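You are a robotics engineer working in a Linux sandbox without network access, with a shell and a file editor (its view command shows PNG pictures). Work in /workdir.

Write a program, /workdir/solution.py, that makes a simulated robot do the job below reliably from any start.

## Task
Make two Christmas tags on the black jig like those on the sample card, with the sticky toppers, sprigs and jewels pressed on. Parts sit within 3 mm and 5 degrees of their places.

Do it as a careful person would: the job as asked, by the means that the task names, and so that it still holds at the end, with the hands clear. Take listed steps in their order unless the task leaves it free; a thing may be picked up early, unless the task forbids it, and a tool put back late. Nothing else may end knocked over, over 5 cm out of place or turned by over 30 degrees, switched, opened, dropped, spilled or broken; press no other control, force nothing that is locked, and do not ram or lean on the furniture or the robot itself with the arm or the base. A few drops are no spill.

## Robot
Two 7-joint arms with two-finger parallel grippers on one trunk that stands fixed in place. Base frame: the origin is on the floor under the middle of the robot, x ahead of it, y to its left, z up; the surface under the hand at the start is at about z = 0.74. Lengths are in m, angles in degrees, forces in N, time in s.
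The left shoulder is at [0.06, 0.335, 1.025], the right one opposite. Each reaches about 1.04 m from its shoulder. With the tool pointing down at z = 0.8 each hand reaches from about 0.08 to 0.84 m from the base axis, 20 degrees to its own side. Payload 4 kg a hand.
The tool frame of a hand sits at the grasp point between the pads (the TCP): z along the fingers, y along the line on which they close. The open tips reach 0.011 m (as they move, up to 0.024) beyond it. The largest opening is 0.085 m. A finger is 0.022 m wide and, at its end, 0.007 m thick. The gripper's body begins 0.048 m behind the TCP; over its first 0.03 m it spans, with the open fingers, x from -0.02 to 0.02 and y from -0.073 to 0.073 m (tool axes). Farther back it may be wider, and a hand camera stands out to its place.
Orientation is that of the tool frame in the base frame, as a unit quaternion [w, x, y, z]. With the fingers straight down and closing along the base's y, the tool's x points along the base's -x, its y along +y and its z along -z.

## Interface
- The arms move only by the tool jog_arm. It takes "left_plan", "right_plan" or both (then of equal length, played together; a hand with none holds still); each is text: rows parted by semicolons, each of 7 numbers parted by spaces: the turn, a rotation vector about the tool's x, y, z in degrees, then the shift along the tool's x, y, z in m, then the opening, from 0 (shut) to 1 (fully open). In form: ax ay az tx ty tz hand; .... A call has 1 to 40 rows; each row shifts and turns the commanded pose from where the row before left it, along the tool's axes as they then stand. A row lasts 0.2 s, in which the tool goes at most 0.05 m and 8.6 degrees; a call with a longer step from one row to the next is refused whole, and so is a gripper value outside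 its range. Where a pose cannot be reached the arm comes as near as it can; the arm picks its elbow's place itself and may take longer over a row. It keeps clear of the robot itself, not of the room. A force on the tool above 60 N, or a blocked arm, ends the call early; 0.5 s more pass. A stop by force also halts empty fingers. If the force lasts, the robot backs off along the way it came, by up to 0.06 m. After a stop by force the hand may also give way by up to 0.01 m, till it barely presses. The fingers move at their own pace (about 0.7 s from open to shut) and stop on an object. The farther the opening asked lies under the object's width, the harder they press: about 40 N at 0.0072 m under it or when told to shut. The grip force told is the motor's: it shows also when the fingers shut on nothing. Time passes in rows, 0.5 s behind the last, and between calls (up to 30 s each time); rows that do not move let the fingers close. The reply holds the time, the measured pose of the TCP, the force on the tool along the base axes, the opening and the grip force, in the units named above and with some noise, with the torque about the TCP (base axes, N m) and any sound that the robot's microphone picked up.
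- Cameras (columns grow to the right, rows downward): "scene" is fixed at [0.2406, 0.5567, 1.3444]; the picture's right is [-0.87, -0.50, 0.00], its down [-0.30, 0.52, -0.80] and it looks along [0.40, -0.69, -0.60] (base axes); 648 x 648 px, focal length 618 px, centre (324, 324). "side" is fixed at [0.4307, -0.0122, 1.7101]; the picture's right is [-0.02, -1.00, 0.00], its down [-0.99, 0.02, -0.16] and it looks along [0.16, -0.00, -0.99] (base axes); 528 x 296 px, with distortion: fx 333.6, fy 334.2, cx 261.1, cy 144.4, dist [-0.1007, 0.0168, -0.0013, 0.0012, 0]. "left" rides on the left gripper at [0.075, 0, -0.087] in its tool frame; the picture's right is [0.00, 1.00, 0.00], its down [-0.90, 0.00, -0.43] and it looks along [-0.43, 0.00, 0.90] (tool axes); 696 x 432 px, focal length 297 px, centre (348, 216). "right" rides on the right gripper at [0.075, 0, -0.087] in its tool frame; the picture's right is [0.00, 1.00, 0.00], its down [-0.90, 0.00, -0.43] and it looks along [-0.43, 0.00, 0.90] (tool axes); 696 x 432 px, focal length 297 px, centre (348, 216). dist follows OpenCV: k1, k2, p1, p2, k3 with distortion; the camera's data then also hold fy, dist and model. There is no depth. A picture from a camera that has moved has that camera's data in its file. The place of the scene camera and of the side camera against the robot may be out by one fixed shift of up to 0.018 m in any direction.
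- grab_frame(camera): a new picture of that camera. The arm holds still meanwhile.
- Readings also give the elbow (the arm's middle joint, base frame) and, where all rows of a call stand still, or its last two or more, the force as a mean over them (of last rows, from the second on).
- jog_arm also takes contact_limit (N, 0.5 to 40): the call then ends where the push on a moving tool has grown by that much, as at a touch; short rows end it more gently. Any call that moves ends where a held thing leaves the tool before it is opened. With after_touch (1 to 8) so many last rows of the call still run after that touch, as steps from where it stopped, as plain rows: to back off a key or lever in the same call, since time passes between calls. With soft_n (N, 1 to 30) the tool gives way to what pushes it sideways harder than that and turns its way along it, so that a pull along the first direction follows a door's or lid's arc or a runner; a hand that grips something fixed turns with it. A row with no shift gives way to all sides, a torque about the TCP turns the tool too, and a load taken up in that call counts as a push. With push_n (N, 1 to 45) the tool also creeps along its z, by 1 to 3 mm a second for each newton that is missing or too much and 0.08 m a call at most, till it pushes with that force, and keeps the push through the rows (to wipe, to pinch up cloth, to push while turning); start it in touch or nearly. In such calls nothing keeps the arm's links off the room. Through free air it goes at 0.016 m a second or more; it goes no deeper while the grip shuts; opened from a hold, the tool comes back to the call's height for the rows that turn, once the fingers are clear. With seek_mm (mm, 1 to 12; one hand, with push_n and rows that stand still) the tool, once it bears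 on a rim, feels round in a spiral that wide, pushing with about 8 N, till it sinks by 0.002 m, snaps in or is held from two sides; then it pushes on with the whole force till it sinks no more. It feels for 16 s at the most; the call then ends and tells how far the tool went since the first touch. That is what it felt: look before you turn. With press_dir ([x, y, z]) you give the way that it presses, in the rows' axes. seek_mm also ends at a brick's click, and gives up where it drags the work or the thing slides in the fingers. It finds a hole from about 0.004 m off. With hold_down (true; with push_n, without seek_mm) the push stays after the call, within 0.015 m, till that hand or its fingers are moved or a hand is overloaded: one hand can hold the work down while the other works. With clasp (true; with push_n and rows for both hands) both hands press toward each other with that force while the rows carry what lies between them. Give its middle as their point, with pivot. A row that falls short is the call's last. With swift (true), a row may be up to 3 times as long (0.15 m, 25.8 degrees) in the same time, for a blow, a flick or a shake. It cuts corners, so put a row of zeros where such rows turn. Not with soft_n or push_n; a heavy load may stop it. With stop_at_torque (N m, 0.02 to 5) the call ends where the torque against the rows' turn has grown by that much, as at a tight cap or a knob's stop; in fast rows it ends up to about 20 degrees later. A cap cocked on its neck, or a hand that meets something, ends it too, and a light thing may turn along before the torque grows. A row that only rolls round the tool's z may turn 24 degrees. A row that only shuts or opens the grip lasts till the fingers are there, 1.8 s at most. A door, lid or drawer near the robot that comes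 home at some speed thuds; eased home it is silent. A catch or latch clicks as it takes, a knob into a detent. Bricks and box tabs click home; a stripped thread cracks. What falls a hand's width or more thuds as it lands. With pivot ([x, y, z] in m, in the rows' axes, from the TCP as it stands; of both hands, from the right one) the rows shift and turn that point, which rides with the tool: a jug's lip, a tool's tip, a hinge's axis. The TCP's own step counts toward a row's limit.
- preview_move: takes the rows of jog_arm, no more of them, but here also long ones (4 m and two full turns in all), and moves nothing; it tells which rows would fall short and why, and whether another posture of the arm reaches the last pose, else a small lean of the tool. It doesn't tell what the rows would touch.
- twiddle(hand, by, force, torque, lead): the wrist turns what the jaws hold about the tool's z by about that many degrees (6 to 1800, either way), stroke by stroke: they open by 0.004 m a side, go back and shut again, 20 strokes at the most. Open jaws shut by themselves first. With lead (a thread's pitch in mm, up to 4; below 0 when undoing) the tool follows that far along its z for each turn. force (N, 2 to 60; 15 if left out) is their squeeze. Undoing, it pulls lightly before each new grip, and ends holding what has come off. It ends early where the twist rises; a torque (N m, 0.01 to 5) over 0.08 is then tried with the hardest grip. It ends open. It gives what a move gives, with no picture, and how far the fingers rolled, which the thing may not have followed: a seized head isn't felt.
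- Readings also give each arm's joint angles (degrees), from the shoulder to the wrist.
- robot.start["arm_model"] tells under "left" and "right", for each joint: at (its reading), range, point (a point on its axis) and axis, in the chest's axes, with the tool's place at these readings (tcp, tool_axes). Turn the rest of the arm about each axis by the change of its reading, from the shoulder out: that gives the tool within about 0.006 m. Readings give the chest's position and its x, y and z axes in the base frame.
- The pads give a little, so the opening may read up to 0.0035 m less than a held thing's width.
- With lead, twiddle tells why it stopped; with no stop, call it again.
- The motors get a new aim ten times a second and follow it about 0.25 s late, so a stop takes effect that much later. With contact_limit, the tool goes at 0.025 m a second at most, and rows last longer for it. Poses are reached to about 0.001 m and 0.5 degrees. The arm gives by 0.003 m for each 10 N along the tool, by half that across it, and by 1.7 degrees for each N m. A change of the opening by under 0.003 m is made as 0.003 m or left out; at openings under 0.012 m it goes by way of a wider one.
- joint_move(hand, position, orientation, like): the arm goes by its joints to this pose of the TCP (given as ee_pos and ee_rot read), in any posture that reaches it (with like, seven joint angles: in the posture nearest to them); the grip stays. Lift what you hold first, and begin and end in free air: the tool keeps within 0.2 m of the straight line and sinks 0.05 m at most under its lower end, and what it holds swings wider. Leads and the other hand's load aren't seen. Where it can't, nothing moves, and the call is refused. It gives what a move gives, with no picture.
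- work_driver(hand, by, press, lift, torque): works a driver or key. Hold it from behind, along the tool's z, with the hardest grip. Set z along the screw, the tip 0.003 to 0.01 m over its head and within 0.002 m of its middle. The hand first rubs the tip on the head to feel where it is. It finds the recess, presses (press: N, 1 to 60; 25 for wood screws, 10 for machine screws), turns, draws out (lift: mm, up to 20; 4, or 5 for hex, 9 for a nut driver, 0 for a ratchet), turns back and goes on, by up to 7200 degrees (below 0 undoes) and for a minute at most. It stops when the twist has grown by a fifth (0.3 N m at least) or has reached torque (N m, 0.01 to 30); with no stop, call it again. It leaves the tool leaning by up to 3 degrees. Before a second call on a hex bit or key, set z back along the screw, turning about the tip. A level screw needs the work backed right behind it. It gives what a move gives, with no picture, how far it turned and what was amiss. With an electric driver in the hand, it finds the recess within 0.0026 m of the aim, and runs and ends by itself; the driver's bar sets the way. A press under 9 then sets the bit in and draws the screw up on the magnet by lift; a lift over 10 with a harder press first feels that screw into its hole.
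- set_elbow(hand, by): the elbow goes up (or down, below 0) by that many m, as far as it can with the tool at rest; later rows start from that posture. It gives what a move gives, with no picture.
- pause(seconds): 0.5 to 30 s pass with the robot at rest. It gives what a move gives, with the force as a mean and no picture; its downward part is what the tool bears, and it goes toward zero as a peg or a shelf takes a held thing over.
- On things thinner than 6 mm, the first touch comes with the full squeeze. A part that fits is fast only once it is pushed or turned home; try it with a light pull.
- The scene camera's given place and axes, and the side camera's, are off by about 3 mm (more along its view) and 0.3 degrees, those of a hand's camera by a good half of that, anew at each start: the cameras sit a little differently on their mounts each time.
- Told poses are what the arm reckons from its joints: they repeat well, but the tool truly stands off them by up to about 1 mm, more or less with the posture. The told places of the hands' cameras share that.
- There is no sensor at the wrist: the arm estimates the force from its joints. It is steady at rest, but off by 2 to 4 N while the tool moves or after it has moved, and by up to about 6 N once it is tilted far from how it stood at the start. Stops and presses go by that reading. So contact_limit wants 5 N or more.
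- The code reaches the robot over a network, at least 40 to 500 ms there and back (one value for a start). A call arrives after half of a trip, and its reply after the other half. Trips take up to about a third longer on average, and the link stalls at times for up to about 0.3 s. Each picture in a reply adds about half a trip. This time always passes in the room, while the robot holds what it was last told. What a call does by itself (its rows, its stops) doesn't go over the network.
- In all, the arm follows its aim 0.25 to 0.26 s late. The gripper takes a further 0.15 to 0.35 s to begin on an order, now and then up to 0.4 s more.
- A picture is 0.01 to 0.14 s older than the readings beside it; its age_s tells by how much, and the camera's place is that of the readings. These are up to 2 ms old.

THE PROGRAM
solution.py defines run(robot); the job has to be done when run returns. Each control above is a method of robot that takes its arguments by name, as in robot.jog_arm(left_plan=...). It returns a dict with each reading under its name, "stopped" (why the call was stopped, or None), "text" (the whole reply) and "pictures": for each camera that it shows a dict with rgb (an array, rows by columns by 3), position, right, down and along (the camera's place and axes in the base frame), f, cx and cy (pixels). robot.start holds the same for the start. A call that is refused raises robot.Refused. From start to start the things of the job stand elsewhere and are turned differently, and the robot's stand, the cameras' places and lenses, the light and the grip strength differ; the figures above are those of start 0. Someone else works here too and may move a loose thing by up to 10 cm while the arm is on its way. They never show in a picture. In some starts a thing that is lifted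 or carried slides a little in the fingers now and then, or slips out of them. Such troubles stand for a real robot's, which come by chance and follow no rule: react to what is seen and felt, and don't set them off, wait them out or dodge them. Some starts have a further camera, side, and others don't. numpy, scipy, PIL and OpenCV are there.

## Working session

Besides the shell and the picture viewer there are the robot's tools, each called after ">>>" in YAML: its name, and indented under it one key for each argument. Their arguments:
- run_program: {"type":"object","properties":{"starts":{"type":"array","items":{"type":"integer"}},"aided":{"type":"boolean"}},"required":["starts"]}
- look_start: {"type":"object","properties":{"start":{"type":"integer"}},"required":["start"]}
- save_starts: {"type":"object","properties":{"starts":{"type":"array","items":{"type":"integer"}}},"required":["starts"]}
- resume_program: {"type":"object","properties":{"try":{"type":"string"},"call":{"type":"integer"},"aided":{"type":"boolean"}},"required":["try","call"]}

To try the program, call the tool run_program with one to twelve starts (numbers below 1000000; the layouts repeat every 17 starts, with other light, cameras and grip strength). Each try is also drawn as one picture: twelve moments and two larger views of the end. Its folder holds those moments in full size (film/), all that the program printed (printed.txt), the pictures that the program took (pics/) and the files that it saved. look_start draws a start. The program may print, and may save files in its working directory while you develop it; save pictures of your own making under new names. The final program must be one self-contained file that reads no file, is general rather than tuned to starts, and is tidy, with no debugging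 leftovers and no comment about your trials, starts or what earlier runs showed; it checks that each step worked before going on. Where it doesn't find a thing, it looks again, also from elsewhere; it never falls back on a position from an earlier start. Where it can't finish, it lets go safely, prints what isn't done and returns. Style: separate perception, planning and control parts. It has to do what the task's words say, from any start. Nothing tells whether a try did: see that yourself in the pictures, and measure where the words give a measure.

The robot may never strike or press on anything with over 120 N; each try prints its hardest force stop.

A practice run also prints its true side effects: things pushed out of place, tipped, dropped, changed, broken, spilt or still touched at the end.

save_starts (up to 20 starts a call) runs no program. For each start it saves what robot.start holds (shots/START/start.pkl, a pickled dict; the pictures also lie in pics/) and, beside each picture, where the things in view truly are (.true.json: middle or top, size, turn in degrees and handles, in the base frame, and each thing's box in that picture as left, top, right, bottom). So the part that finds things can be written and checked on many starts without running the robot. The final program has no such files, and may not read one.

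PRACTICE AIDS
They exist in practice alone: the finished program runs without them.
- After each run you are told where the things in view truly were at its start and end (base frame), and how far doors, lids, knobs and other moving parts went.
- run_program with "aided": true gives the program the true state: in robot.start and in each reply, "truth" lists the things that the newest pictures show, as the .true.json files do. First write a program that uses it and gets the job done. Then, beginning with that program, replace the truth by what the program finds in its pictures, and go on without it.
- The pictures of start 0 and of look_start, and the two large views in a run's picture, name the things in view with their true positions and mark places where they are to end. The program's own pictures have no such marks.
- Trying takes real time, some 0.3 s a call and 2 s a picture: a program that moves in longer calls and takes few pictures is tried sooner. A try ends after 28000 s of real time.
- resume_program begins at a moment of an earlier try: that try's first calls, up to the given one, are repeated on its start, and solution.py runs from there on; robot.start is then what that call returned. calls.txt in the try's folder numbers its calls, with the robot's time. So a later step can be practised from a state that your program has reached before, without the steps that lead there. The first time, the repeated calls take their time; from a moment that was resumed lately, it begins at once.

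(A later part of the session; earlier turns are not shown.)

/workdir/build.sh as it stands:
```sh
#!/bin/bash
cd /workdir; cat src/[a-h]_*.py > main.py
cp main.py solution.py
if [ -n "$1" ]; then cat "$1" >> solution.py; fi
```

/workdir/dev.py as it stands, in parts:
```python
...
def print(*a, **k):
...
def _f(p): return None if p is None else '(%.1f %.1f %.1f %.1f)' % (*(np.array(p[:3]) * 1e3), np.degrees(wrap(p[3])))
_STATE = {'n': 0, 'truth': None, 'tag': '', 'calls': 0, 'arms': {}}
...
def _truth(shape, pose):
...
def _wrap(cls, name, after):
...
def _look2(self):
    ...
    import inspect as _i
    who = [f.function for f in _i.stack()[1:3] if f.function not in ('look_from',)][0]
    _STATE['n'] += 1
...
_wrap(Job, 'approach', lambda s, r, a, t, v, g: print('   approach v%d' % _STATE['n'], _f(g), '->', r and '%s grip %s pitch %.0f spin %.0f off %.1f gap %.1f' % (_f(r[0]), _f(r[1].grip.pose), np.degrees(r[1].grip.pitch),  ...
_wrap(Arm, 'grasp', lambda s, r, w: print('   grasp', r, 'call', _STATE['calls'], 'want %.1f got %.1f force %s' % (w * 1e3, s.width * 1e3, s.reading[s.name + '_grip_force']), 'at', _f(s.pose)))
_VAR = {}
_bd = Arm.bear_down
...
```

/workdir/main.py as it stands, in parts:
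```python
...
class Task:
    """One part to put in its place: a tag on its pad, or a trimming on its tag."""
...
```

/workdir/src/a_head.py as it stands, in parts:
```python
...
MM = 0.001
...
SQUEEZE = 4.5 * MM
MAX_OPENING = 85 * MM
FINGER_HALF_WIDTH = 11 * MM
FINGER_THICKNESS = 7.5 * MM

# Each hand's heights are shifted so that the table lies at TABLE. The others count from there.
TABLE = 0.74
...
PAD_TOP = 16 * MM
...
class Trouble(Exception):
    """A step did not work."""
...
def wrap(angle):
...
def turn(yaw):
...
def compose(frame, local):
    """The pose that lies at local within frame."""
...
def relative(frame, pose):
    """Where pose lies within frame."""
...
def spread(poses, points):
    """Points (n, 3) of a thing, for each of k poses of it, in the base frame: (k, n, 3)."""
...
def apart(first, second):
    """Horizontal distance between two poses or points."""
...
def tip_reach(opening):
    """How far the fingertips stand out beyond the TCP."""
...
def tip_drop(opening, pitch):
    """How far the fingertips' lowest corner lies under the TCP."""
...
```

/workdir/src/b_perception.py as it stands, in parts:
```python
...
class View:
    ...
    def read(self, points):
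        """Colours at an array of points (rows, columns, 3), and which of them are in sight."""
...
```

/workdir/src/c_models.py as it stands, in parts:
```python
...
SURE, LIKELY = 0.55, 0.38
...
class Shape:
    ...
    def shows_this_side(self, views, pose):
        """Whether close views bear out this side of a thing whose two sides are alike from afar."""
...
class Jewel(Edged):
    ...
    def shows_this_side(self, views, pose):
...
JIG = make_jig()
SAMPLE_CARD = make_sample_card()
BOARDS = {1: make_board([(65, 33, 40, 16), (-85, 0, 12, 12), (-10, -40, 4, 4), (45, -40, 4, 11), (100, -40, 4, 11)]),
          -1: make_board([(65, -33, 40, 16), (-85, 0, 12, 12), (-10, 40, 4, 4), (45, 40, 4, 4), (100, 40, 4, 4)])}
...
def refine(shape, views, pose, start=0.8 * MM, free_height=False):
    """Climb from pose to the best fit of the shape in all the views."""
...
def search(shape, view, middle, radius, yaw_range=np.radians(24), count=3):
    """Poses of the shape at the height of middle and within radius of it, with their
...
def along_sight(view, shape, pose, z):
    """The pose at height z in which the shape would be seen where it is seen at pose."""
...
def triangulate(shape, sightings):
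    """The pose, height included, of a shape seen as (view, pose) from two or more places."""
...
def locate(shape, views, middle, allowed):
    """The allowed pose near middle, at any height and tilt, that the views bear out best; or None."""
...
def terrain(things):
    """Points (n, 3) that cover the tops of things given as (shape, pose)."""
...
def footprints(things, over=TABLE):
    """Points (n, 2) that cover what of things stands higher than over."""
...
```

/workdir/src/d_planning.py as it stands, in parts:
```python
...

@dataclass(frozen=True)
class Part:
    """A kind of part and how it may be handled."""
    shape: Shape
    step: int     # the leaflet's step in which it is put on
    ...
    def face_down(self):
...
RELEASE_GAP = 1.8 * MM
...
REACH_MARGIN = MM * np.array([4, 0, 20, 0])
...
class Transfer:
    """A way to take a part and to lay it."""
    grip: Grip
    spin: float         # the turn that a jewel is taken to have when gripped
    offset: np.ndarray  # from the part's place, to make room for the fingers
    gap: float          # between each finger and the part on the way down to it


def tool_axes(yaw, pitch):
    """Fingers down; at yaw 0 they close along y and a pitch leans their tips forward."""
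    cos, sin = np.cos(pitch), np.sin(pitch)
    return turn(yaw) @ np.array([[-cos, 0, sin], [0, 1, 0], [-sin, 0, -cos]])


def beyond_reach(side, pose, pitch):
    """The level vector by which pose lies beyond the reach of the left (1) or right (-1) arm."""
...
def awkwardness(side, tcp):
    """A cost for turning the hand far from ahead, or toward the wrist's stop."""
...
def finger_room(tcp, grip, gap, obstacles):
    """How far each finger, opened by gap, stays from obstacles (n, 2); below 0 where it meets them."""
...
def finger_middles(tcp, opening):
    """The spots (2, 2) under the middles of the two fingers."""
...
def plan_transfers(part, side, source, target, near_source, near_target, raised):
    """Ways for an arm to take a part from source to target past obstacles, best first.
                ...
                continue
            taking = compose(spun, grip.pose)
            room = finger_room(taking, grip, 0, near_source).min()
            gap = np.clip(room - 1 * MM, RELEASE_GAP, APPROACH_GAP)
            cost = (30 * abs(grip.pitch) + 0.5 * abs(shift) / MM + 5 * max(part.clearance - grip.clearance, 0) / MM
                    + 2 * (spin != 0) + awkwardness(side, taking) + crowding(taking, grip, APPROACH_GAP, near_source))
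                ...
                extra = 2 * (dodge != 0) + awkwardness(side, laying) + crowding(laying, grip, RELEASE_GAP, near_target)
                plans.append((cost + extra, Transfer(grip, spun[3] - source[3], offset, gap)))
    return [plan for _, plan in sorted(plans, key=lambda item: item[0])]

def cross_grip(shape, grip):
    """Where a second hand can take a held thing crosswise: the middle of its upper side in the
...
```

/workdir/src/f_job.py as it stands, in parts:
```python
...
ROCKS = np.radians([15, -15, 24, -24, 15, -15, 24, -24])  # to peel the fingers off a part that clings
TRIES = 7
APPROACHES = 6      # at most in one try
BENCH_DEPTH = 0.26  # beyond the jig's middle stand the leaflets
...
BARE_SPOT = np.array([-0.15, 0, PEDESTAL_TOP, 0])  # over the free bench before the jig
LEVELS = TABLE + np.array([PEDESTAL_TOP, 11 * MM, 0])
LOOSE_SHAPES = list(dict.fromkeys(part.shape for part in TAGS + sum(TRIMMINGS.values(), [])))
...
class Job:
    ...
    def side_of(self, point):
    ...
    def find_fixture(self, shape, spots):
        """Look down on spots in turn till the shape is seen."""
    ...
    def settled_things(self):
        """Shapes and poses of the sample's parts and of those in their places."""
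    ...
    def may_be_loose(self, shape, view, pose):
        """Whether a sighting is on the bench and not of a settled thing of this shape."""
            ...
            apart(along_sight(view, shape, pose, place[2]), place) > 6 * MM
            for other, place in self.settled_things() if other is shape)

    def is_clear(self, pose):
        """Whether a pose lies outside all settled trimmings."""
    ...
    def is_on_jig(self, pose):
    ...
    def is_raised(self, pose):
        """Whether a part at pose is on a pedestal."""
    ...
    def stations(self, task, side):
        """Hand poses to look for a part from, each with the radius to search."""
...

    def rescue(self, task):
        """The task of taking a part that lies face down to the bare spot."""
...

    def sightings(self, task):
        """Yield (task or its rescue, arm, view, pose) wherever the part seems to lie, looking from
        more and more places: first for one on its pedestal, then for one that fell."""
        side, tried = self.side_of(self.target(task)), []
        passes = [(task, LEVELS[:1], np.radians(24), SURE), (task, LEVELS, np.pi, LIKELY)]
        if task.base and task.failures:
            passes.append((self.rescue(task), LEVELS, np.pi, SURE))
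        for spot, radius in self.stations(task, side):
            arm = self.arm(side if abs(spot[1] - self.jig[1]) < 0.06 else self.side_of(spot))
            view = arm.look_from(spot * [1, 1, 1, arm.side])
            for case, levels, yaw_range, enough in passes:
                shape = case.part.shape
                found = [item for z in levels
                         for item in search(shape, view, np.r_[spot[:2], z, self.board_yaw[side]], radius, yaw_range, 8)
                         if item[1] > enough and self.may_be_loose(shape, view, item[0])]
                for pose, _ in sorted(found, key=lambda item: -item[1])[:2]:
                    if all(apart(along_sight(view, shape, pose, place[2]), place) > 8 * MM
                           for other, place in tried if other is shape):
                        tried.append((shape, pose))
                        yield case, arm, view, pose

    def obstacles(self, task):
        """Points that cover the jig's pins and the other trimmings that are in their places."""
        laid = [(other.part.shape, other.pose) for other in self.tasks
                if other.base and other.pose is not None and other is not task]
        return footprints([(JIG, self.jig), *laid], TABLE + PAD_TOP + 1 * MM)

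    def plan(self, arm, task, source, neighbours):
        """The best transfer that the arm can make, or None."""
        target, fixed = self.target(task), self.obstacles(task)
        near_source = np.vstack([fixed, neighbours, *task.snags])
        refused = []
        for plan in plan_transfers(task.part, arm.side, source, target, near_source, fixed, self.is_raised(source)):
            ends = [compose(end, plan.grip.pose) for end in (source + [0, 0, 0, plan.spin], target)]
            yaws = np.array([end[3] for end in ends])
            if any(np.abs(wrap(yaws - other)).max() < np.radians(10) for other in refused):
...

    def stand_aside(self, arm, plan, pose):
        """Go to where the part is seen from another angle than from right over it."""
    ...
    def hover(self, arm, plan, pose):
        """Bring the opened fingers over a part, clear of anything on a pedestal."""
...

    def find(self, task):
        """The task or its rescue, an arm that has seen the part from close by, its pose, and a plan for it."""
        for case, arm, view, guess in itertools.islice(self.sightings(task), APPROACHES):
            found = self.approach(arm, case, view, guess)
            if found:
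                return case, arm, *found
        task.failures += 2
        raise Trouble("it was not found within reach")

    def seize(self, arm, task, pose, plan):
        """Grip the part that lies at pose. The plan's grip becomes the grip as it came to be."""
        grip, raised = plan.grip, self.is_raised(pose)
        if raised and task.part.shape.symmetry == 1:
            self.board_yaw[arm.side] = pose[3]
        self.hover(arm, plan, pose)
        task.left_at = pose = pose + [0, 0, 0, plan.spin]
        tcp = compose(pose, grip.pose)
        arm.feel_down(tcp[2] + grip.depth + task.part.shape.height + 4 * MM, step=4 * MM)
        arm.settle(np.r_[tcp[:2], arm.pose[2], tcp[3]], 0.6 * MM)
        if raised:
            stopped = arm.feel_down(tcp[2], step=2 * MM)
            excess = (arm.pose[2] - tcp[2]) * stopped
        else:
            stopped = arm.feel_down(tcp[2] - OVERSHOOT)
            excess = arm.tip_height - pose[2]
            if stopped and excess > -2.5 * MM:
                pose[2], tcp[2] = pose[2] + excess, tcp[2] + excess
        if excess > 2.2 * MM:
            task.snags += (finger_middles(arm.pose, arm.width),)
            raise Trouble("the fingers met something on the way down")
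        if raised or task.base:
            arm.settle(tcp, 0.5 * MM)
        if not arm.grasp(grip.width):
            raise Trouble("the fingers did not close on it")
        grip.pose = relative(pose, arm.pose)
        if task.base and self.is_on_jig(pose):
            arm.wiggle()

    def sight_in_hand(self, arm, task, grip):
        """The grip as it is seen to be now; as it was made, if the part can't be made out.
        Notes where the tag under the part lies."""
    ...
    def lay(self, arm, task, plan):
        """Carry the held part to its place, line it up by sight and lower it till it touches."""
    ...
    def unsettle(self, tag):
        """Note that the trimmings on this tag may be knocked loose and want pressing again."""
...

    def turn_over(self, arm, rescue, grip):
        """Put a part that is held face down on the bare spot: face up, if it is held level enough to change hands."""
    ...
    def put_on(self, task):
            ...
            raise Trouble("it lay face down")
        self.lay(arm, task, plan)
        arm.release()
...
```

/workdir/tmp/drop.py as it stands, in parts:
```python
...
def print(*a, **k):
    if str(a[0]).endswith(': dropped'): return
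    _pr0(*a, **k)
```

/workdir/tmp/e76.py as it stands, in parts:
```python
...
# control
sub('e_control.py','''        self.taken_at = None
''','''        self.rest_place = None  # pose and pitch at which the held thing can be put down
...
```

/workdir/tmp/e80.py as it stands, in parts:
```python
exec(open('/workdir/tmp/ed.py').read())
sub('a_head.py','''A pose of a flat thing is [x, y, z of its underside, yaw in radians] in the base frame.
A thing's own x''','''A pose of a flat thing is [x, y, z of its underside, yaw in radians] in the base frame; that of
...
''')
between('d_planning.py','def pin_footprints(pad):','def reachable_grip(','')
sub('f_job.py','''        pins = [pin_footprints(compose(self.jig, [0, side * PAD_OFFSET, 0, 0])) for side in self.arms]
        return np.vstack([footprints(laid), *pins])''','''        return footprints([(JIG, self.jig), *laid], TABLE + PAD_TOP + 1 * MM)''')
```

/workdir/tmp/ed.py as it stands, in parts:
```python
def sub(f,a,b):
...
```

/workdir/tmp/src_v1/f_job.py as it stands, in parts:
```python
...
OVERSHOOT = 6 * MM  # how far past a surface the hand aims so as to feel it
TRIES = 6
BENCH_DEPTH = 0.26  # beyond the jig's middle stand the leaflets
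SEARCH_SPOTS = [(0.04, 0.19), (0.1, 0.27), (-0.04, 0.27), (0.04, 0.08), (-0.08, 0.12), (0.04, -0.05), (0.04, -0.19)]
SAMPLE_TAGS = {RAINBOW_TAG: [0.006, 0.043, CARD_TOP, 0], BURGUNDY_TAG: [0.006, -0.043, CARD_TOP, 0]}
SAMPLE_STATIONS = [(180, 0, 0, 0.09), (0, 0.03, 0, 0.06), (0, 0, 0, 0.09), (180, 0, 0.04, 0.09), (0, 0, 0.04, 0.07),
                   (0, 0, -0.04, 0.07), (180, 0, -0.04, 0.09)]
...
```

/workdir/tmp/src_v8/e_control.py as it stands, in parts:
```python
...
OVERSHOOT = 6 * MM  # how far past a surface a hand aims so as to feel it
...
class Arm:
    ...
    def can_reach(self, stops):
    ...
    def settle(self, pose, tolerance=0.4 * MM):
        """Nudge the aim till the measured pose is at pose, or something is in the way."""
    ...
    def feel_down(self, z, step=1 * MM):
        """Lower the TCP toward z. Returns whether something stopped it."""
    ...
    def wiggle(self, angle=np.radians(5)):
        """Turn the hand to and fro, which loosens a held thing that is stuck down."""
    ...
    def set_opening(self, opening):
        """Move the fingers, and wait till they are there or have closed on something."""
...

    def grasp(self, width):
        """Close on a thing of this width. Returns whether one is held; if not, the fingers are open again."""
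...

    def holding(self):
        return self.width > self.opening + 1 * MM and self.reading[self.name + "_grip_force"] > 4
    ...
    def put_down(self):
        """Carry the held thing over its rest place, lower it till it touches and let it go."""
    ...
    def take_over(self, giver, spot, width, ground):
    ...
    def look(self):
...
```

```bash
cd /workdir && ./py - <<'E'
import json,numpy as np
c=json.load(open('start0/pics/000_scene.json')); print(c.keys())
for px in ((500,500),(560,320),(470,600)):
    r=np.array(c['along'])+np.array(c['right'])*(px[0]-c['cx'])/c['f']+np.array(c['down'])*(px[1]-c['cy'])/c['f']
    p=np.array(c['position']); print(p+r*(0.74-p[2])/r[2])
E
cat > tmp/e81.py <<'E'
exec(open('/workdir/tmp/ed.py').read())
f='d_planning.py'
sub(f,'''    """A way to take a part and to lay it."""
    grip: Grip
    spin: float         # the turn that a jewel is taken to have when gripped
    offset: np.ndarray  # from the part's place, to make room for the fingers
    gap: float          # between each finger and the part on the way down to it
''','''    """A way to take a part and to lay it."""
    grip: Grip
    gap: float                 # between each finger and the part on the way down to it
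    spin: float = 0.0          # the turn that a jewel is taken to have when gripped
    offset: np.ndarray = None  # from the part's place, to make room for the fingers


@dataclass
class Rescue(Transfer):
    """A way to take a fallen part as it lies, so as to put it down on the free bench."""
    turn_over: bool = False
''')
sub(f,'''            taking = compose(spun, grip.pose)
''','''            taking = compose(spun, grip.pose)
            if finger_room(taking, grip, RELEASE_GAP, near_source).min() < 0:
                continue
''')
sub(f,'Transfer(grip, spun[3] - source[3], offset, gap)','Transfer(grip, gap, spun[3] - source[3], offset)')
sub(f,'''def cross_grip(''','''def meeting_heights(along, heights, pitch, half_width):
    """How high the middle of a fingertip that comes straight down is when the finger meets
    points that lie along its width and at heights."""
    ahead, lean = along * (np.sign(pitch) or 1), abs(pitch) + 1e-6
    under = np.minimum(-ahead * np.tan(lean), (half_width + ahead * np.cos(lean)) / np.sin(lean))
    return np.where(ahead < half_width * np.cos(lean), heights + under, -np.inf)


def pinch(rim, ground, pitch, slack):
    """Lower the fingers on both sides of a rim till they stand on the ground, and close them.
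    Both are points in the hand's level frame. Returns a cost, the middle of the fingertips and
    the width held; or None where that gives no hold."""
    floor = TABLE + FINGER_HALF_WIDTH * abs(np.sin(pitch))
    between = rim[meeting_heights(rim[:, 0], rim[:, 2], pitch, FINGER_HALF_WIDTH) > floor, 1]
    if len(between) < 8 or not 8 * MM < np.ptp(between) < MAX_OPENING - 12 * MM:
        return None
    middle, width = (between.max() + between.min()) / 2, np.ptp(between)
    beside = np.abs(ground[:, 1] - middle) - width / 2
    heights = meeting_heights(ground[:, 0], ground[:, 2], pitch, FINGER_HALF_WIDTH + slack)
    heights -= np.maximum(beside - (FINGER_THICKNESS + 1 * MM + 2 * slack), 0) / FINGER_TAPER
    tip = np.array([0, middle, heights[beside > 1 * MM + slack].max(initial=floor)])
    if heights[beside > 0.5 * MM].max(initial=floor) > tip[2] + 1 * MM:
        return None
    x, y, z = ((rim - tip) @ tool_axes(0, pitch)).T
    overlap = np.minimum(-z, FINGER_HALF_WIDTH - np.abs(x))
    contacts = [(side * y > width / 2 - 0.5 * MM) & (overlap > 1.3 * MM) for side in (-1, 1)]
    if not all(contact.any() for contact in contacts):
        return None
    skew = cKDTree(rim[contacts[0], ::2]).query(rim[contacts[1], ::2])[0].min() / width
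    shallow = max(3 - min(overlap[contact].max() for contact in contacts) / MM, 0)
    return (20 * skew + 3 * shallow, tip, width) if skew < 0.35 else None


def plan_rescues(part, side, pose, ground, snags):
    """Ways for an arm to take a part that lies at pose on and among ground (n, 3), best first."""
    shape, plans = part.shape, []
    rim = spread(pose, np.pad(shape.outline, ((0, 0), (0, 1)), constant_values=part.wall))[0]
    ground = ground[np.linalg.norm(ground[:, :2] - pose[:2], axis=1) < shape.radius + 0.03]
    snags = np.vstack([np.empty((0, 2)), *snags])
    for yaw, pitch, share in itertools.product(pose[3] + RESCUE_YAWS, RESCUE_PITCHES, np.linspace(-1, 1, 11)):
        shift = share * max(0.6 * shape.radius, 9 * MM) + np.sign(pitch) * 6 * MM
        frame = compose(np.r_[pose[:2], 0, yaw], [shift, 0, 0, 0])
        local = [(points - frame[:3]) @ turn(yaw) for points in (rim, ground)]
        for slack in SLACKS:
            found = pinch(*local, pitch, slack)
            if found:
                cost, tip, width = found
                tcp = compose(frame, np.r_[tip - tip_reach(width) * tool_axes(0, pitch)[:, 2], 0])
                if not beyond_reach(side, tcp + REACH_MARGIN, pitch).any():
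                    near_snags = np.linalg.norm(finger_middles(tcp, width)[:, None] - snags, axis=-1) / (7 * MM)
                    cost += (15 * abs(pitch) + 3 * abs(share) - 3 * slack / MM + awkwardness(side, tcp)
                             + 4 * np.exp(-near_snags ** 2).sum())
                    plans.append((cost, Rescue(Grip(relative(pose, tcp), pitch, width), 1 * MM + slack)))
                break
    return [plan for _, plan in sorted(plans, key=lambda item: item[0])]


def cross_grip(''')
sub(f,'''

@dataclass
class Grip:''','''RESCUE_YAWS = np.radians(range(0, 360, 10))
RESCUE_PITCHES = np.radians([0, 12, -12, 25, -25, 40, -40])
SLACKS = MM * np.array([2.5, 1.4, 0.5])  # between the fingers and what lies round a fallen part


@dataclass
class Grip:''')
sub('a_head.py','''FINGER_THICKNESS = 7.5 * MM
''','''FINGER_THICKNESS = 7.5 * MM
FINGER_TAPER = 0.4  # by how much a finger thickens on its way up from the tip
''')
f='e_control.py'
between(f,'    def grasp(self, width):','    def holding(self):','''    def grasp(self, width, leeway=0.0):
        """Close on a thing of this width, or narrower by up to leeway. Returns whether one is
        held; if not, the fingers are open again."""
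        opening = self.opening
        for expected in width - 3 * MM * np.arange(leeway // (3 * MM) + 1):
            self.set_opening(expected - SQUEEZE)
            if self.holding():
                break
        if self.holding() and abs(self.width - expected) < 3 * MM + leeway / 3:
            self.held_width, self.rest_place = self.width, (self.pose, self.pitch)
            return True
        self.set_opening(opening)
        return False

''')
f='f_job.py'
sub(f,'TRIES = 7\n','TRIES = 10\n')
sub(f,'''LEVELS = ''','''CLOSE_STATIONS = [(0.07, np.pi / 2), (0, np.pi / 2), (0, 0)]  # the hand's way out from a part, and its yaw
LEVELS = ''')
between(f,'    def rescue(self, task):','    def obstacles(','''    def sightings(self, task):
        """Yield (arm, view, pose) wherever the part seems to lie, looking from more and more
        places: first for one on its pedestal, then for one that fell."""
        side, front, tried = self.side_of(self.target(task)), task.part.shape, []
        passes = [(front, LEVELS[:1], np.radians(24), SURE), (front, LEVELS, np.pi, LIKELY)]
        if front.back and task.failures:
            passes.append((front.back, LEVELS, np.pi, SURE))
        for spot, radius in self.stations(task, side):
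            arm = self.arm(side if abs(spot[1] - self.jig[1]) < 0.06 else self.side_of(spot))
            view = arm.look_from(spot * [1, 1, 1, arm.side])
            for shape, levels, yaw_range, enough in passes:
                found = [item for z in levels
                         for item in search(shape, view, np.r_[spot[:2], z, self.board_yaw[side]], radius, yaw_range, 8)
                         if item[1] > enough and self.may_be_loose(shape, view, item[0])]
                for pose, _ in sorted(found, key=lambda item: -item[1])[:2]:
                    if all(apart(along_sight(view, shape, pose, place[2]), place) > 8 * MM for place in tried):
                        tried.append(pose)
                        yield arm, view, pose

    def neighbours(self, view, shape, pose):
        """Shapes and poses of the parts on pedestals round a shape at pose."""
        return [(other, place) for other in LOOSE_SHAPES
                for place, quality in search(other, view, np.r_[pose[:2], LEVELS[0], self.board_yaw[self.side_of(pose)]], 0.09)
                if quality > SURE and self.is_raised(place) and self.may_be_loose(other, view, place)
                and apart(along_sight(view, other, place, pose[2]), pose) > shape.radius / 2 + 6 * MM]

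    def fixtures(self, side):
        """Shapes and poses of the jig, the sample card and, if it is found, the board of this side."""
        things = [(JIG, self.jig), (SAMPLE_CARD, self.card)]
        spots = [compose(self.jig, [x, side * y, 0, 0])[:2] for x, y in ((0.02, 0.19), (-0.04, 0.25))]
        with suppress(Trouble):
            things.append((BOARDS[side], self.find_fixture(BOARDS[side], spots)))
        return things

''')
between(f,'    def plan(self, arm, task, source, neighbours):','    def stand_aside(','''    def first_in_reach(self, arm, plans, ends):
        """The first of plans with which the arm can go down to the part at all of ends(plan), or None."""
        refused = []
        for plan in plans:
            tcps = [compose(end, plan.grip.pose) for end in ends(plan)]
            yaws = np.array([tcp[3] for tcp in tcps])
            if any(np.abs(wrap(yaws - other)).max() < np.radians(10) for other in refused):
                continue
            if arm.can_reach([(tcp + [0, 0, z, 0], plan.grip.pitch) for tcp in tcps for z in (0.02, 0, 0.02)]):
                return plan
            refused.append(yaws)
            if len(refused) > 12:
                break
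        return None

    def plan(self, arm, task, source, things):
        """The best transfer that the arm can make past things that stand round the part, or None."""
        target, fixed = self.target(task), self.obstacles(task)
        near_source = np.vstack([fixed, footprints(things, source[2] + 1.5 * MM), *task.snags])
        plans = plan_transfers(task.part, arm.side, source, target, near_source, fixed, self.is_raised(source))
        return self.first_in_reach(arm, plans, lambda plan: (source + [0, 0, 0, plan.spin], target))

    def approach(self, arm, task, view, guess):
        """Hover over a part that seems to lie on its pedestal and look again. Returns its pose and a plan, or None."""
        shape = task.part.shape
        plan = self.plan(arm, task, guess, self.neighbours(view, shape, guess))
        if plan is None:
            return None
        sightings = []
        for go_there in (self.stand_aside, self.hover):
            go_there(arm, plan, guess)
            close = arm.look()
            found = search(shape, close, guess, 10 * MM, np.radians(8), 1)
            if not found or found[0][1] < LIKELY:
                return None
            sightings.append((close, found[0][0]))
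        pose, views = triangulate(shape, sightings), [seen for seen, _ in sightings]
        qualities = [shape.quality(seen, pose) for seen in views]
        if (max(qualities) < SURE or min(qualities) < LIKELY or abs(pose[2] - LEVELS[0]) > 5 * MM
                or not shape.shows_this_side(views, pose)):
            return None
        return refine(shape, [close], along_sight(close, shape, pose, LEVELS[0]), 0.4 * MM), plan

    def identify(self, task, views, guess):
        """The task's part as it lies near guess, face up or down, and its pose with its tilts; or None."""
        for part in [task.part] + ([task.part.face_down()] if task.base else []):
            shape = part.shape
            pose = locate(shape, views, np.r_[guess[:2], LEVELS[1], 0], self.may_be_loose)
            if (pose is not None and np.median([shape.quality(view, pose) for view in views]) > SURE
                    and self.is_clear(pose) and shape.shows_this_side(views, pose)):
                return part, pose
        return None

    def examine(self, arm, task, guess):
        """Look from all sides at a part that may have fallen. Returns its pose and a plan, or None."""
        views = [arm.look_from(np.r_[guess[0], guess[1] + arm.side * out, TABLE + 0.075, arm.side * yaw])
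                 for out, yaw in CLOSE_STATIONS]
        found = self.identify(task, views, guess)
        if found is None:
            return None
        part, pose = found
        things = self.fixtures(self.side_of(pose)) + self.settled_things() + self.neighbours(views[0], part.shape, pose[:4])
        self.arm(arm.side)
        level = np.hypot(*pose[4:]) < np.radians(5)
        plan = self.plan(arm, task, pose[:4], things) if level and part is task.part else None
        if plan is None:
            plans = plan_rescues(part, arm.side, pose, terrain(things), task.snags)
            plan = self.first_in_reach(arm, plans, lambda plan: [pose])
            plan = plan and replace(plan, turn_over=level and part is not task.part and plan.grip.pitch == 0)
        return plan and (pose[:4], plan)

''')
between(f,'    def find(self, task):','    def sight_in_hand(','''    def find(self, task):
        """An arm that has seen the part from close by, the part's pose, and a plan for it."""
        for arm, view, guess in itertools.islice(self.sightings(task), APPROACHES):
            undisturbed = task.left_at is None and self.is_raised(guess)
            found = (undisturbed and self.approach(arm, task, view, guess)) or self.examine(arm, task, guess)
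            if found:
                return arm, *found
        task.failures += 2
        raise Trouble("it was not found within reach")

    def seize(self, arm, task, pose, plan):
        """Grip the part that lies at pose. The plan's grip becomes the grip as it came to be."""
        grip, rescue = plan.grip, isinstance(plan, Rescue)
        raised = self.is_raised(pose) and not rescue
        if raised and task.part.shape.symmetry == 1 and task.left_at is None:
            self.board_yaw[arm.side] = pose[3]
        self.hover(arm, plan, pose)
        task.left_at = pose = pose + [0, 0, 0, plan.spin]
        tcp = compose(pose, grip.pose)
        clear = max(pose[2] + task.part.shape.height, TABLE + PAD_TOP) + (10 if rescue else 5) * MM
        arm.feel_down(clear + tip_drop(grip.width, grip.pitch), step=4 * MM)
        arm.settle(np.r_[tcp[:2], arm.pose[2], tcp[3]], 0.6 * MM)
        if raised:
            stopped = arm.feel_down(tcp[2], step=2 * MM)
            excess = (arm.pose[2] - tcp[2]) * stopped
        else:
            stopped = arm.feel_down(tcp[2] - OVERSHOOT)
            excess = arm.tip_height - pose[2] - rescue * grip.clearance
            if stopped and excess > -2.5 * MM and not rescue:
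                pose[2], tcp[2] = pose[2] + excess, tcp[2] + excess
        task.snags += (finger_middles(arm.pose, arm.width),)
        if excess > 2.2 * MM:
            raise Trouble("the fingers met something on the way down")
        if raised or (task.base and not rescue):
            arm.settle(tcp, 0.5 * MM)
        if not arm.grasp(grip.width, 6 * MM * rescue):
            raise Trouble("the fingers did not close on it")
        task.snags, grip.pose = (), relative(pose, arm.pose)
        if task.base and self.is_on_jig(pose) and pose[2] > TABLE + PAD_TOP:
            arm.wiggle()

''')
between(f,'    def turn_over(self, arm, rescue, grip):','        self.lay(arm, task, plan)','''    def set_straight(self, arm, task, plan):
        """Put a fallen part that is held down on the bare spot. To turn it over, it changes hands."""
        task.left_at = spot = compose(self.jig, BARE_SPOT)
        grip = plan.grip
        arm.rest_place = compose(np.r_[spot[:3], arm.side * np.pi / 6 - grip.pose[3]], grip.pose), grip.pitch
        if plan.turn_over:
            giver, arm = arm, self.arms[-arm.side]
            arm.take_over(giver, *cross_grip(task.part.shape.back, grip), spot[:3])
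        arm.put_down()

    def put_on(self, task):
        arm, pose, plan = self.find(task)
        self.unsettle(task.base or task)
        self.seize(arm, task, pose, plan)
        if isinstance(plan, Rescue):
            self.set_straight(arm, task, plan)
            raise Trouble("it had to be set straight first")
''')
sub(f,'''            for other, place in self.settled_things() if other is shape)''','''            for other, place in self.settled_things() if other.name == shape.name)''')
E
./py tmp/e81.py && ./build.sh && ./py -c "import main"
```

```text
dict_keys(['position', 'right', 'down', 'along', 'f', 'cx', 'cy', 'age_s'])
[0.28949454 0.05751233 0.74      ]
[ 0.31232797 -0.33993625  0.74      ]
[0.27865166 0.1932964  0.74      ]
```

```bash
cd /workdir && ./py - <<'E'
s=open('dev.py').read()
s=s.replace("lambda s, r, w: print('   grasp'","lambda s, r, w, l=0: print('   grasp'")
s=s.replace("_VAR = {}","""_wrap(Job, 'examine', lambda s, r, a, t, g: print('   examine v%d' % _STATE['n'], _f(g), '->', r and '%s %s grip %s pitch %.0f clear %.1f w %.1f gap %.1f %s' % (type(r[1]).__name__, _f(r[0]), _f(r[1].grip.pose), np.degrees(r[1].grip.pitch), r[1].grip.clearance * 1e3, r[1].grip.width * 1e3, r[1].gap * 1e3, 'FLIP' * bool(getattr(r[1], 'turn_over', 0)))))
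_loc = locate
def locate(shape, views, middle, allowed):
    p = _loc(shape, views, middle, allowed)
    print('      locate v%d' % _STATE['n'], type(shape).__name__, p is not None and '%s tilt %.0f %.0f q %s side %s' % (_f(p), *np.degrees(p[4:]), ' '.join('%.2f' % shape.quality(v, p) for v in views), shape.shows_this_side(views, p)), _truth(shape, middle))
    return p
_VAR = {}""")
s=s.replace("if f.function not in ('look_from',)][0]","if f.function not in ('look_from', '<listcomp>')][0]").replace("_i.stack()[1:3]","_i.stack()[1:5]")
open('dev.py','w').write(s)
s=open('tmp/drop.py').read()
s+='''
TRIES = 6
Task.done = property(lambda t: t.laid)
def final_check(job): print('RESULT', ', '.join('%s %d%s' % (t.part.shape.name[:6], t.failures, '' if t.laid else ' LOST') for t in job.tasks))
'''
s=s.replace("if str(a[0]).endswith(': dropped'): return","if str(a[0]).endswith(': dropped') or str(a[0]).startswith('Not done'): return\n    if ': ' in str(a[0]) and not str(a[0]).startswith(' '): a = (str(a[0]).split(' on the ')[0].split(':')[0][:6] + ':' + str(a[0]).split(': ', 1)[1][:34],)")
open('tmp/drop.py','w').write(s)
E
cat dev.py tmp/drop.py > tmp/devdrop.py; ./build.sh tmp/devdrop.py; ./py -c "import solution"
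```

```text
(no output)
```

>>> run_program:
  starts: [27,30]
  aided: true

```text
start 27: the program ran to its end; ended at 1205 s after 417 calls; force stops 0; side effects: none; picture: runs/066_start27/film.png
truly, at the start (base frame, m): thick rainbow tag middle [0.739, 0.29, 0.763], turned -90.0 degrees; white joy topper middle [0.589, 0.258, 0.765], turned -90.0 degrees; fir sprig middle [0.774, 0.218, 0.765], turned -90.0 degrees; berry sprig middle [0.719, 0.217, 0.765], turned -90.0 degrees; silver jewel middle [0.664, 0.217, 0.765], turned -90.0 degrees; thick burgundy tag middle [0.713, -0.172, 0.763], turned -99.0 degrees; gold joy topper middle [0.57, -0.117, 0.765], turned -99.0 degrees; gold jewel middle [0.759, -0.105, 0.765], turned -99.0 degrees; gold jewel middle [0.705, -0.097, 0.765], turned -99.0 degrees; gold jewel middle [0.65, -0.088, 0.765], turned -99.0 degrees; red album page middle [0.559, 0.43, 0.757], turned -90.0 degrees; gold album cover middle [0.645, 0.43, 0.757], turned -90.0 degrees; page rest middle [0.645, 0.43, 0.748], turned -90.0 degrees; type holder middle [0.605, -0.43, 0.748], turned -90.0 degrees; rainbow trimmings board middle [0.674, 0.257, 0.751], turned -90.0 degrees; blue album page middle [0.731, 0.43, 0.757], turned -90.0 degrees
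truly, at the end (base frame, m): thick rainbow tag middle [0.615, 0.164, 0.75], turned -90.0 degrees; white joy topper middle [0.589, 0.258, 0.765], turned -90.0 degrees; fir sprig middle [0.774, 0.218, 0.765], turned -90.0 degrees; berry sprig middle [0.719, 0.217, 0.765], turned -90.0 degrees; silver jewel middle [0.664, 0.217, 0.765], turned -90.0 degrees; thick burgundy tag middle [0.43, 0.17, 0.741], turned -125.0 degrees; gold joy topper middle [0.571, -0.116, 0.765], turned -98.0 degrees; gold jewel middle [0.759, -0.101, 0.765], turned -98.0 degrees; gold jewel middle [0.705, -0.093, 0.765], turned -98.0 degrees; gold jewel middle [0.65, -0.086, 0.765], turned -98.0 degrees; red album page middle [0.559, 0.43, 0.757], turned -90.0 degrees; letter r block middle [0.545, -0.305, 0.752], turned -88.0 degrees; letter s block middle [0.545, -0.24, 0.752], turned -85.0 degrees; type holder middle [0.605, -0.43, 0.748], turned -90.0 degrees; red wedge middle [0.625, -0.305, 0.75], turned -90.0 degrees; gold album cover middle [0.645, 0.43, 0.757], turned -90.0 degrees
DROP burgundy tag 2/15 d 24 z 754 tilt 19
board (654.4 -129.4 740.0 -8.7)
burgun:it had to be set straight first
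board (674.3 256.1 740.0 -0.4)
burgun:the fingers did not close on it
board (674.1 256.5 740.0 -0.4)
burgun:the fingers did not close on it
board (674.4 256.2 740.0 -0.4)
burgun:the fingers did not close on it
board (674.3 256.2 740.0 -0.4)
burgun:the fingers did not close on it
DROP rainbow tag 10/15 d 61 z 740 tilt 19
board (674.3 256.3 740.0 -0.4)
rainbo:it was not found within reach
board (674.2 256.7 740.0 -0.4)
rainbo:it was not found within reach
END t 1204.6 cpu 410 call 417
RESULT burgun 6 LOST, gold t 0 LOST, gold j 0 LOST, gold j 0 LOST, gold j 0 LOST, rainbo 7 LOST, berry  0 LOST, fir sp 0 LOST, white  0 LOST, silver 0 LOST

start 30: the program ran to its end; ended at 1026 s after 332 calls; force stops 0; side effects: none; picture: runs/066_start30/film.png
truly, at the start (base frame, m): thick rainbow tag middle [0.748, 0.144, 0.763], turned -92.0 degrees; white joy topper middle [0.597, 0.115, 0.765], turned -92.0 degrees; fir sprig middle [0.781, 0.071, 0.765], turned -92.0 degrees; berry sprig middle [0.726, 0.072, 0.765], turned -92.0 degrees; silver jewel middle [0.671, 0.073, 0.765], turned -92.0 degrees; thick burgundy tag middle [0.707, -0.312, 0.763], turned -92.0 degrees; gold joy topper middle [0.558, -0.274, 0.765], turned -92.0 degrees; gold jewel middle [0.744, -0.241, 0.765], turned -92.0 degrees; gold jewel middle [0.689, -0.239, 0.765], turned -92.0 degrees; gold jewel middle [0.634, -0.237, 0.765], turned -92.0 degrees; red album page middle [0.659, 0.28, 0.757], turned -90.0 degrees; burgundy trimmings board middle [0.643, -0.277, 0.751], turned -92.0 degrees; rainbow trimmings board middle [0.682, 0.113, 0.751], turned -92.0 degrees; letter s block middle [0.645, -0.39, 0.752], turned -85.0 degrees; gold album cover middle [0.745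, 0.28, 0.757], turned -90.0 degrees; page rest middle [0.745, 0.28, 0.748], turned -90.0 degrees
truly, at the end (base frame, m): thick rainbow tag middle [0.705, 0.03, 0.759], turned -94.0 degrees; white joy topper middle [0.597, 0.115, 0.765], turned -92.0 degrees; fir sprig middle [0.781, 0.071, 0.765], turned -92.0 degrees; berry sprig middle [0.726, 0.072, 0.765], turned -92.0 degrees; thick burgundy tag middle [0.704, -0.285, 0.761], turned -92.0 degrees; gold joy topper middle [0.558, -0.274, 0.765], turned -92.0 degrees; gold jewel middle [0.744, -0.241, 0.765], turned -92.0 degrees; gold jewel middle [0.689, -0.239, 0.765], turned -92.0 degrees; gold jewel middle [0.634, -0.237, 0.765], turned -92.0 degrees; letter s block middle [0.645, -0.39, 0.752], turned -85.0 degrees; letter r block middle [0.645, -0.455, 0.752], turned -88.0 degrees; burgundy trimmings board middle [0.643, -0.277, 0.751], turned -92.0 degrees; red album page middle [0.659, 0.28, 0.757], turned -90.0 degrees; letter x block middle [0.725, -0.39, 0.752], turned -93.0 degrees; red wedge middle [0.725, -0.455, 0.75], turned -90.0 degrees; gold album cover middle [0.745, 0.28, 0.757], turned -90.0 degrees
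DROP burgundy tag 1/12 d 51 z 754 tilt 12
board (643.2 -276.9 740.0 -2.0)
burgun:it was not found within reach
board (643.2 -277.0 740.0 -2.0)
burgun:it was not found within reach
DROP rainbow tag 7/13 d 51 z 748 tilt 20
board (681.6 112.4 740.0 -1.6)
board (682.1 112.2 740.0 -1.6)
rainbo:it was not found within reach
board (681.4 112.4 740.0 -1.6)
board (682.0 112.5 740.0 -1.6)
rainbo:it was not found within reach
END t 1026.2 cpu 559 call 332
RESULT burgun 7 LOST, gold t 0 LOST, gold j 0 LOST, gold j 0 LOST, gold j 0 LOST, rainbo 7 LOST, berry  0 LOST, fir sp 0 LOST, white  0 LOST, silver 0 LOST
```

```bash
cd /workdir && cut -c1-190 runs/066_start27/dev.txt | grep -v "^      track\|^calib\|^sample\|^board" | sed -n 3,75p; echo; grep "locate\|examine\|DROP\|lies" runs/066_start30/dev.txt | cut -c1-190
```

```text
      touch (to 774.1) (575.5 34.1 779.6 0.1) [-0.5, -0.7, 2.0]
      touch (to 760.0) (576.6 117.6 780.1 0.1) [1.0, 0.3, 1.1]
      touch (to 774.2) (576.3 117.6 780.1 0.1) [0.7, 0.0, 1.6]
== burgundy tag LAY 0 (575.0 31.2 756.0 0.0) t 122.1 cpu 13 call 41
      tri (713.8 -172.3 761.3 -8.6) q ['0.90', '0.93']
   approach v15 (713.5 -171.4 762.0 -8.7) -> (713.3 -172.2 762.0 -8.7) grip (0.0 0.0 13.4 0.0) pitch 0 spin 0 off 0.0 gap 3.5 TRUE 713 -172 z762 yaw -9 tilt 0
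   grasp True call 57 want 58.0 got 57.8 force 18.3 at (713.5 -172.3 775.3 -8.5)
   seized clear -6.1 pitch 0
DROP burgundy tag 2/15 d 24 z 754 tilt 19
   lies [0.68, -0.107, 0.766] hand (660.0 -93.0 795.2 -5.0)
== burgundy tag LAY 1 (575.0 31.2 756.0 0.0) t 165.6 cpu 19 call 63
   inspect False call 71
      locate v23 Tinted (682.1 -106.5 758.7 -4.7) tilt -3 10 q 0.66 0.17 0.80 side True TRUE 680 -107 z754 yaw -5 tilt 19
   examine v24 (684.3 -106.9 751.0 -5.6) -> Rescue (682.1 -106.5 758.7 -4.7) grip (36.2 -0.6 15.4 0.0) pitch 0 clear -4.1 w 57.2 gap 3.5 
      touch (to 768.2) (717.5 -110.1 771.6 -4.6) [-0.1, -0.9, 3.3]
   grasp True call 90 want 57.2 got 55.1 force 17.5 at (718.4 -110.2 774.1 -4.6)
   seized clear -4.2 pitch 0
      touch (to 754.0) (456.6 55.1 760.4 -30.1) [1.1, -0.5, 1.2]
burgun:it had to be set straight first
== burgundy tag LAY 2 (575.0 31.2 756.0 0.0) t 254.1 cpu 41 call 95
   inspect False call 103
      locate v32 Tinted (425.2 74.8 738.9 -32.3) tilt 0 1 q 0.99 1.00 1.00 side True TRUE 425 75 z740 yaw -32 tilt 0
   examine v33 (425.1 75.0 740.0 -32.3) -> Transfer (425.2 74.8 738.9 -32.3) grip (0.0 0.0 19.4 0.0) pitch 0 clear 0.0 w 58.0 gap 3.5 
      touch (to 752.3) (425.4 74.8 757.9 -32.0) [1.2, -0.5, 3.2]
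   grasp False call 124 want 58.0 got 65.0 force 0.1 at (426.4 76.1 761.0 -32.0)
burgun:the fingers did not close on it
== burgundy tag LAY 3 (575.0 31.2 756.0 0.0) t 341.4 cpu 61 call 125
   inspect False call 133
      locate v41 Tinted (428.4 79.7 739.0 -32.2) tilt 0 0 q 1.00 0.99 1.00 side True TRUE 428 80 z740 yaw -32 tilt 0
   examine v42 (428.1 79.7 740.0 -32.1) -> Transfer (428.4 79.7 739.0 -32.2) grip (-24.0 0.0 19.4 0.0) pitch 0 clear 0.0 w 58.0 gap 3.5 
      touch (to 752.4) (408.3 93.1 757.9 -32.0) [-0.6, 0.1, 3.5]
      STOP call 154 t=426.6 [0.4082, 0.0938, 0.7621] stopped in row 1 (right hand): the held thing left the tool; the commanded pose is now the measured 
   grasp False call 156 want 58.0 got 65.7 force 0.1 at (408.2 93.4 761.8 -32.2)
burgun:the fingers did not close on it
== burgundy tag LAY 4 (575.0 31.2 756.0 0.0) t 431.2 cpu 83 call 157
   inspect False call 165
      locate v50 Tinted (431.2 84.0 738.8 -33.1) tilt -0 1 q 0.99 0.00 0.00 side True TRUE 424 164 z740 yaw -35 tilt 0
   examine v50 (431.4 83.9 740.0 -33.0) -> None
      locate v54 Tinted (424.6 163.7 738.7 -35.0) tilt -0 0 q 0.99 1.00 1.00 side True TRUE 424 164 z740 yaw -35 tilt 0
   examine v55 (424.6 164.1 740.0 -35.1) -> Transfer (424.6 163.7 738.7 -35.0) grip (0.0 0.0 19.4 0.0) pitch 0 clear 0.0 w 58.0 gap 3.5 
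      touch (to 752.1) (425.1 163.7 757.8 -34.6) [0.0, -1.3, 3.9]
   grasp False call 202 want 58.0 got 65.0 force 0.0 at (425.7 165.0 762.3 -34.7)
burgun:the fingers did not close on it
== burgundy tag LAY 5 (575.0 31.2 756.0 0.0) t 556.6 cpu 119 call 203
   inspect False call 211
      locate v63 Tinted (427.5 167.0 738.7 -34.6) tilt 1 -1 q 0.99 0.98 0.98 side True TRUE 427 168 z740 yaw -35 tilt 0
   examine v64 (426.9 166.8 740.0 -34.7) -> Transfer (427.5 167.0 738.7 -34.6) grip (-24.0 0.0 19.4 0.0) pitch 0 clear 0.0 w 58.0 gap 3.5 
      touch (to 752.1) (407.8 180.3 757.6 -34.4) [0.7, -1.5, 2.3]
   grasp False call 233 want 58.0 got 65.4 force 0.1 at (408.4 178.4 761.5 -34.5)
burgun:the fingers did not close on it
== rainbow tag LAY 0 (575.0 117.2 756.0 0.0) t 640.0 cpu 140 call 234
      tri (739.4 288.4 762.3 -0.4) q ['0.94', '0.98']
   approach v67 (739.7 288.6 762.0 -0.2) -> (739.5 288.3 762.0 -0.4) grip (0.0 0.0 13.4 0.0) pitch 0 spin 0 off 0.0 gap 3.5 TRUE 739 290 z762 yaw 0 tilt 0
   grasp True call 249 want 58.0 got 57.8 force 18.1 at (739.3 288.5 775.2 -0.3)
   seized clear -6.2 pitch 0
DROP rainbow tag 10/15 d 61 z 740 tilt 19
   lies [0.615, 0.164, 0.75] hand (574.8 117.5 796.5 -0.1)
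== rainbow tag LAY 1 (575.0 117.2 756.0 0.0) t 676.8 cpu 145 call 255
   inspect False call 263
      locate v75 Tinted (615.0 163.1 752.6 -0.3) tilt -1 -7 q 0.42 0.37 0.71 side True TRUE 615 164 z740 yaw 0 tilt 19
   examine v75 (618.9 167.1 740.0 -0.3) -> None
      locate v80 Tinted (614.3 163.0 753.8 -0.4) tilt 0 -8 q 0.73 0.68 0.76 side True TRUE 615 164 z740 yaw 0 tilt 19
   examine v81 (613.3 161.6 762.0 -0.2) -> None
      locate v87 Tinted (545.4 56.9 751.9 76.1) tilt 2 -1 q 0.13 0.18 0.15 side True TRUE 615 164 z740 yaw 0 tilt 19
   examine v87 (552.8 39.1 751.0 -88.9) -> None
      locate v91 Tinted (537.1 58.8 751.7 -89.8) tilt -10 -2 q 0.44 0.40 0.14 side True TRUE 615 164 z740 yaw 0 tilt 19
   examine v91 (535.7 87.8 762.0 -90.0) -> None
      locate v95 Tinted (741.2 124.4 741.7 -0.3) tilt -1 -1 q 0.60 0.65 0.58 side True TRUE 615 164 z740 yaw 0 tilt 19
   examine v95 (720.5 104.9 762.0 -0.1) -> None
      locate v98 Tinted (676.9 30.7 745.1 1.2) tilt 8 -4 q 0.48 0.40 0.49 side True TRUE 615 164 z740 yaw 0 tilt 19
   examine v98 (677.6 19.4 762.0 0.3) -> None
rainbo:it was not found within reach
== rainbow tag LAY 4 (575.0 117.2 756.0 0.0) t 946.4 cpu 285 call 336

DROP burgundy tag 1/12 d 51 z 754 tilt 12
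   lies [0.704, -0.285, 0.761] hand (693.6 -235.1 794.0 -1.3)
      locate v23 Tinted (704.1 -286.1 758.6 -1.9) tilt 1 -11 q 0.89 0.85 0.81 side True TRUE 704 -285 z754 yaw -2 tilt 12
   examine v24 (703.5 -285.4 762.0 -1.7) -> None
      locate v40 Tinted (704.0 -286.1 758.6 -1.8) tilt 1 -11 q 0.90 0.89 0.84 side True TRUE 704 -285 z754 yaw -2 tilt 12
   examine v41 (703.7 -285.7 762.0 -1.9) -> None
DROP rainbow tag 7/13 d 51 z 748 tilt 20
   lies [0.705, 0.03, 0.759] hand (680.5 -15.2 796.8 0.1)
      locate v60 Tinted (705.6 29.9 758.6 -3.7) tilt -2 17 q 0.98 0.96 0.97 side True TRUE 705 30 z748 yaw -4 tilt 20
   examine v61 (703.6 29.5 762.0 -4.1) -> None
      locate v65 Tinted (705.4 29.7 758.0 -3.7) tilt -2 17 q 0.91 0.96 0.99 side True TRUE 705 30 z748 yaw -4 tilt 20
   examine v66 (703.0 35.6 740.0 -3.1) -> None
      locate v72 Tinted (758.7 98.5 757.0 -179.3) tilt 6 4 q 0.44 0.42 0.45 side True TRUE 705 30 z748 yaw -4 tilt 20
   examine v72 (781.6 74.4 751.0 89.6) -> None
      locate v76 Tinted False TRUE 705 30 z748 yaw -4 tilt 20
   examine v76 (712.0 -145.3 762.0 -90.4) -> None
      locate v80 Tinted (671.1 -44.1 754.4 130.2) tilt 2 -8 q 0.23 0.23 0.28 side True TRUE 705 30 z748 yaw -4 tilt 20
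   examine v80 (655.6 -58.7 740.0 -90.5) -> None
      locate v85 Tinted (577.2 -157.3 749.3 -90.3) tilt 1 -2 q 0.32 0.29 0.27 side True TRUE 705 30 z748 yaw -4 tilt 20
   examine v85 (581.6 -156.1 751.0 88.2) -> None
      locate v93 Tinted (705.6 29.9 758.6 -3.7) tilt -2 17 q 0.99 0.95 0.98 side True TRUE 705 30 z748 yaw -4 tilt 20
   examine v94 (703.4 29.4 762.0 -4.1) -> None
      locate v98 Tinted (705.6 30.0 758.0 -3.7) tilt -2 16 q 0.91 0.95 0.96 side True TRUE 705 30 z748 yaw -4 tilt 20
   examine v99 (702.5 35.4 740.0 -3.3) -> None
      locate v105 Tinted (745.1 228.6 753.9 88.4) tilt 2 1 q 0.20 0.33 0.33 side True TRUE 705 30 z748 yaw -4 tilt 20
   examine v105 (747.4 229.0 751.0 89.1) -> None
      locate v108 Tinted (785.0 41.5 743.0 96.0) tilt -0 14 q 0.28 0.16 0.23 side True TRUE 705 30 z748 yaw -4 tilt 20
   examine v108 (773.6 73.9 762.0 89.8) -> None
      locate v112 Tinted (838.6 -26.4 752.4 0.9) tilt 5 2 q 0.36 0.53 0.48 side True TRUE 705 30 z748 yaw -4 tilt 20
   examine v112 (835.8 -28.5 762.0 0.2) -> None
      locate v118 Tinted (574.5 -333.3 769.9 107.4) tilt -2 -11 q 0.01 0.10 0.14 side True TRUE 705 30 z748 yaw -4 tilt 20
   examine v118 (570.8 -362.5 762.0 -2.3) -> None
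```

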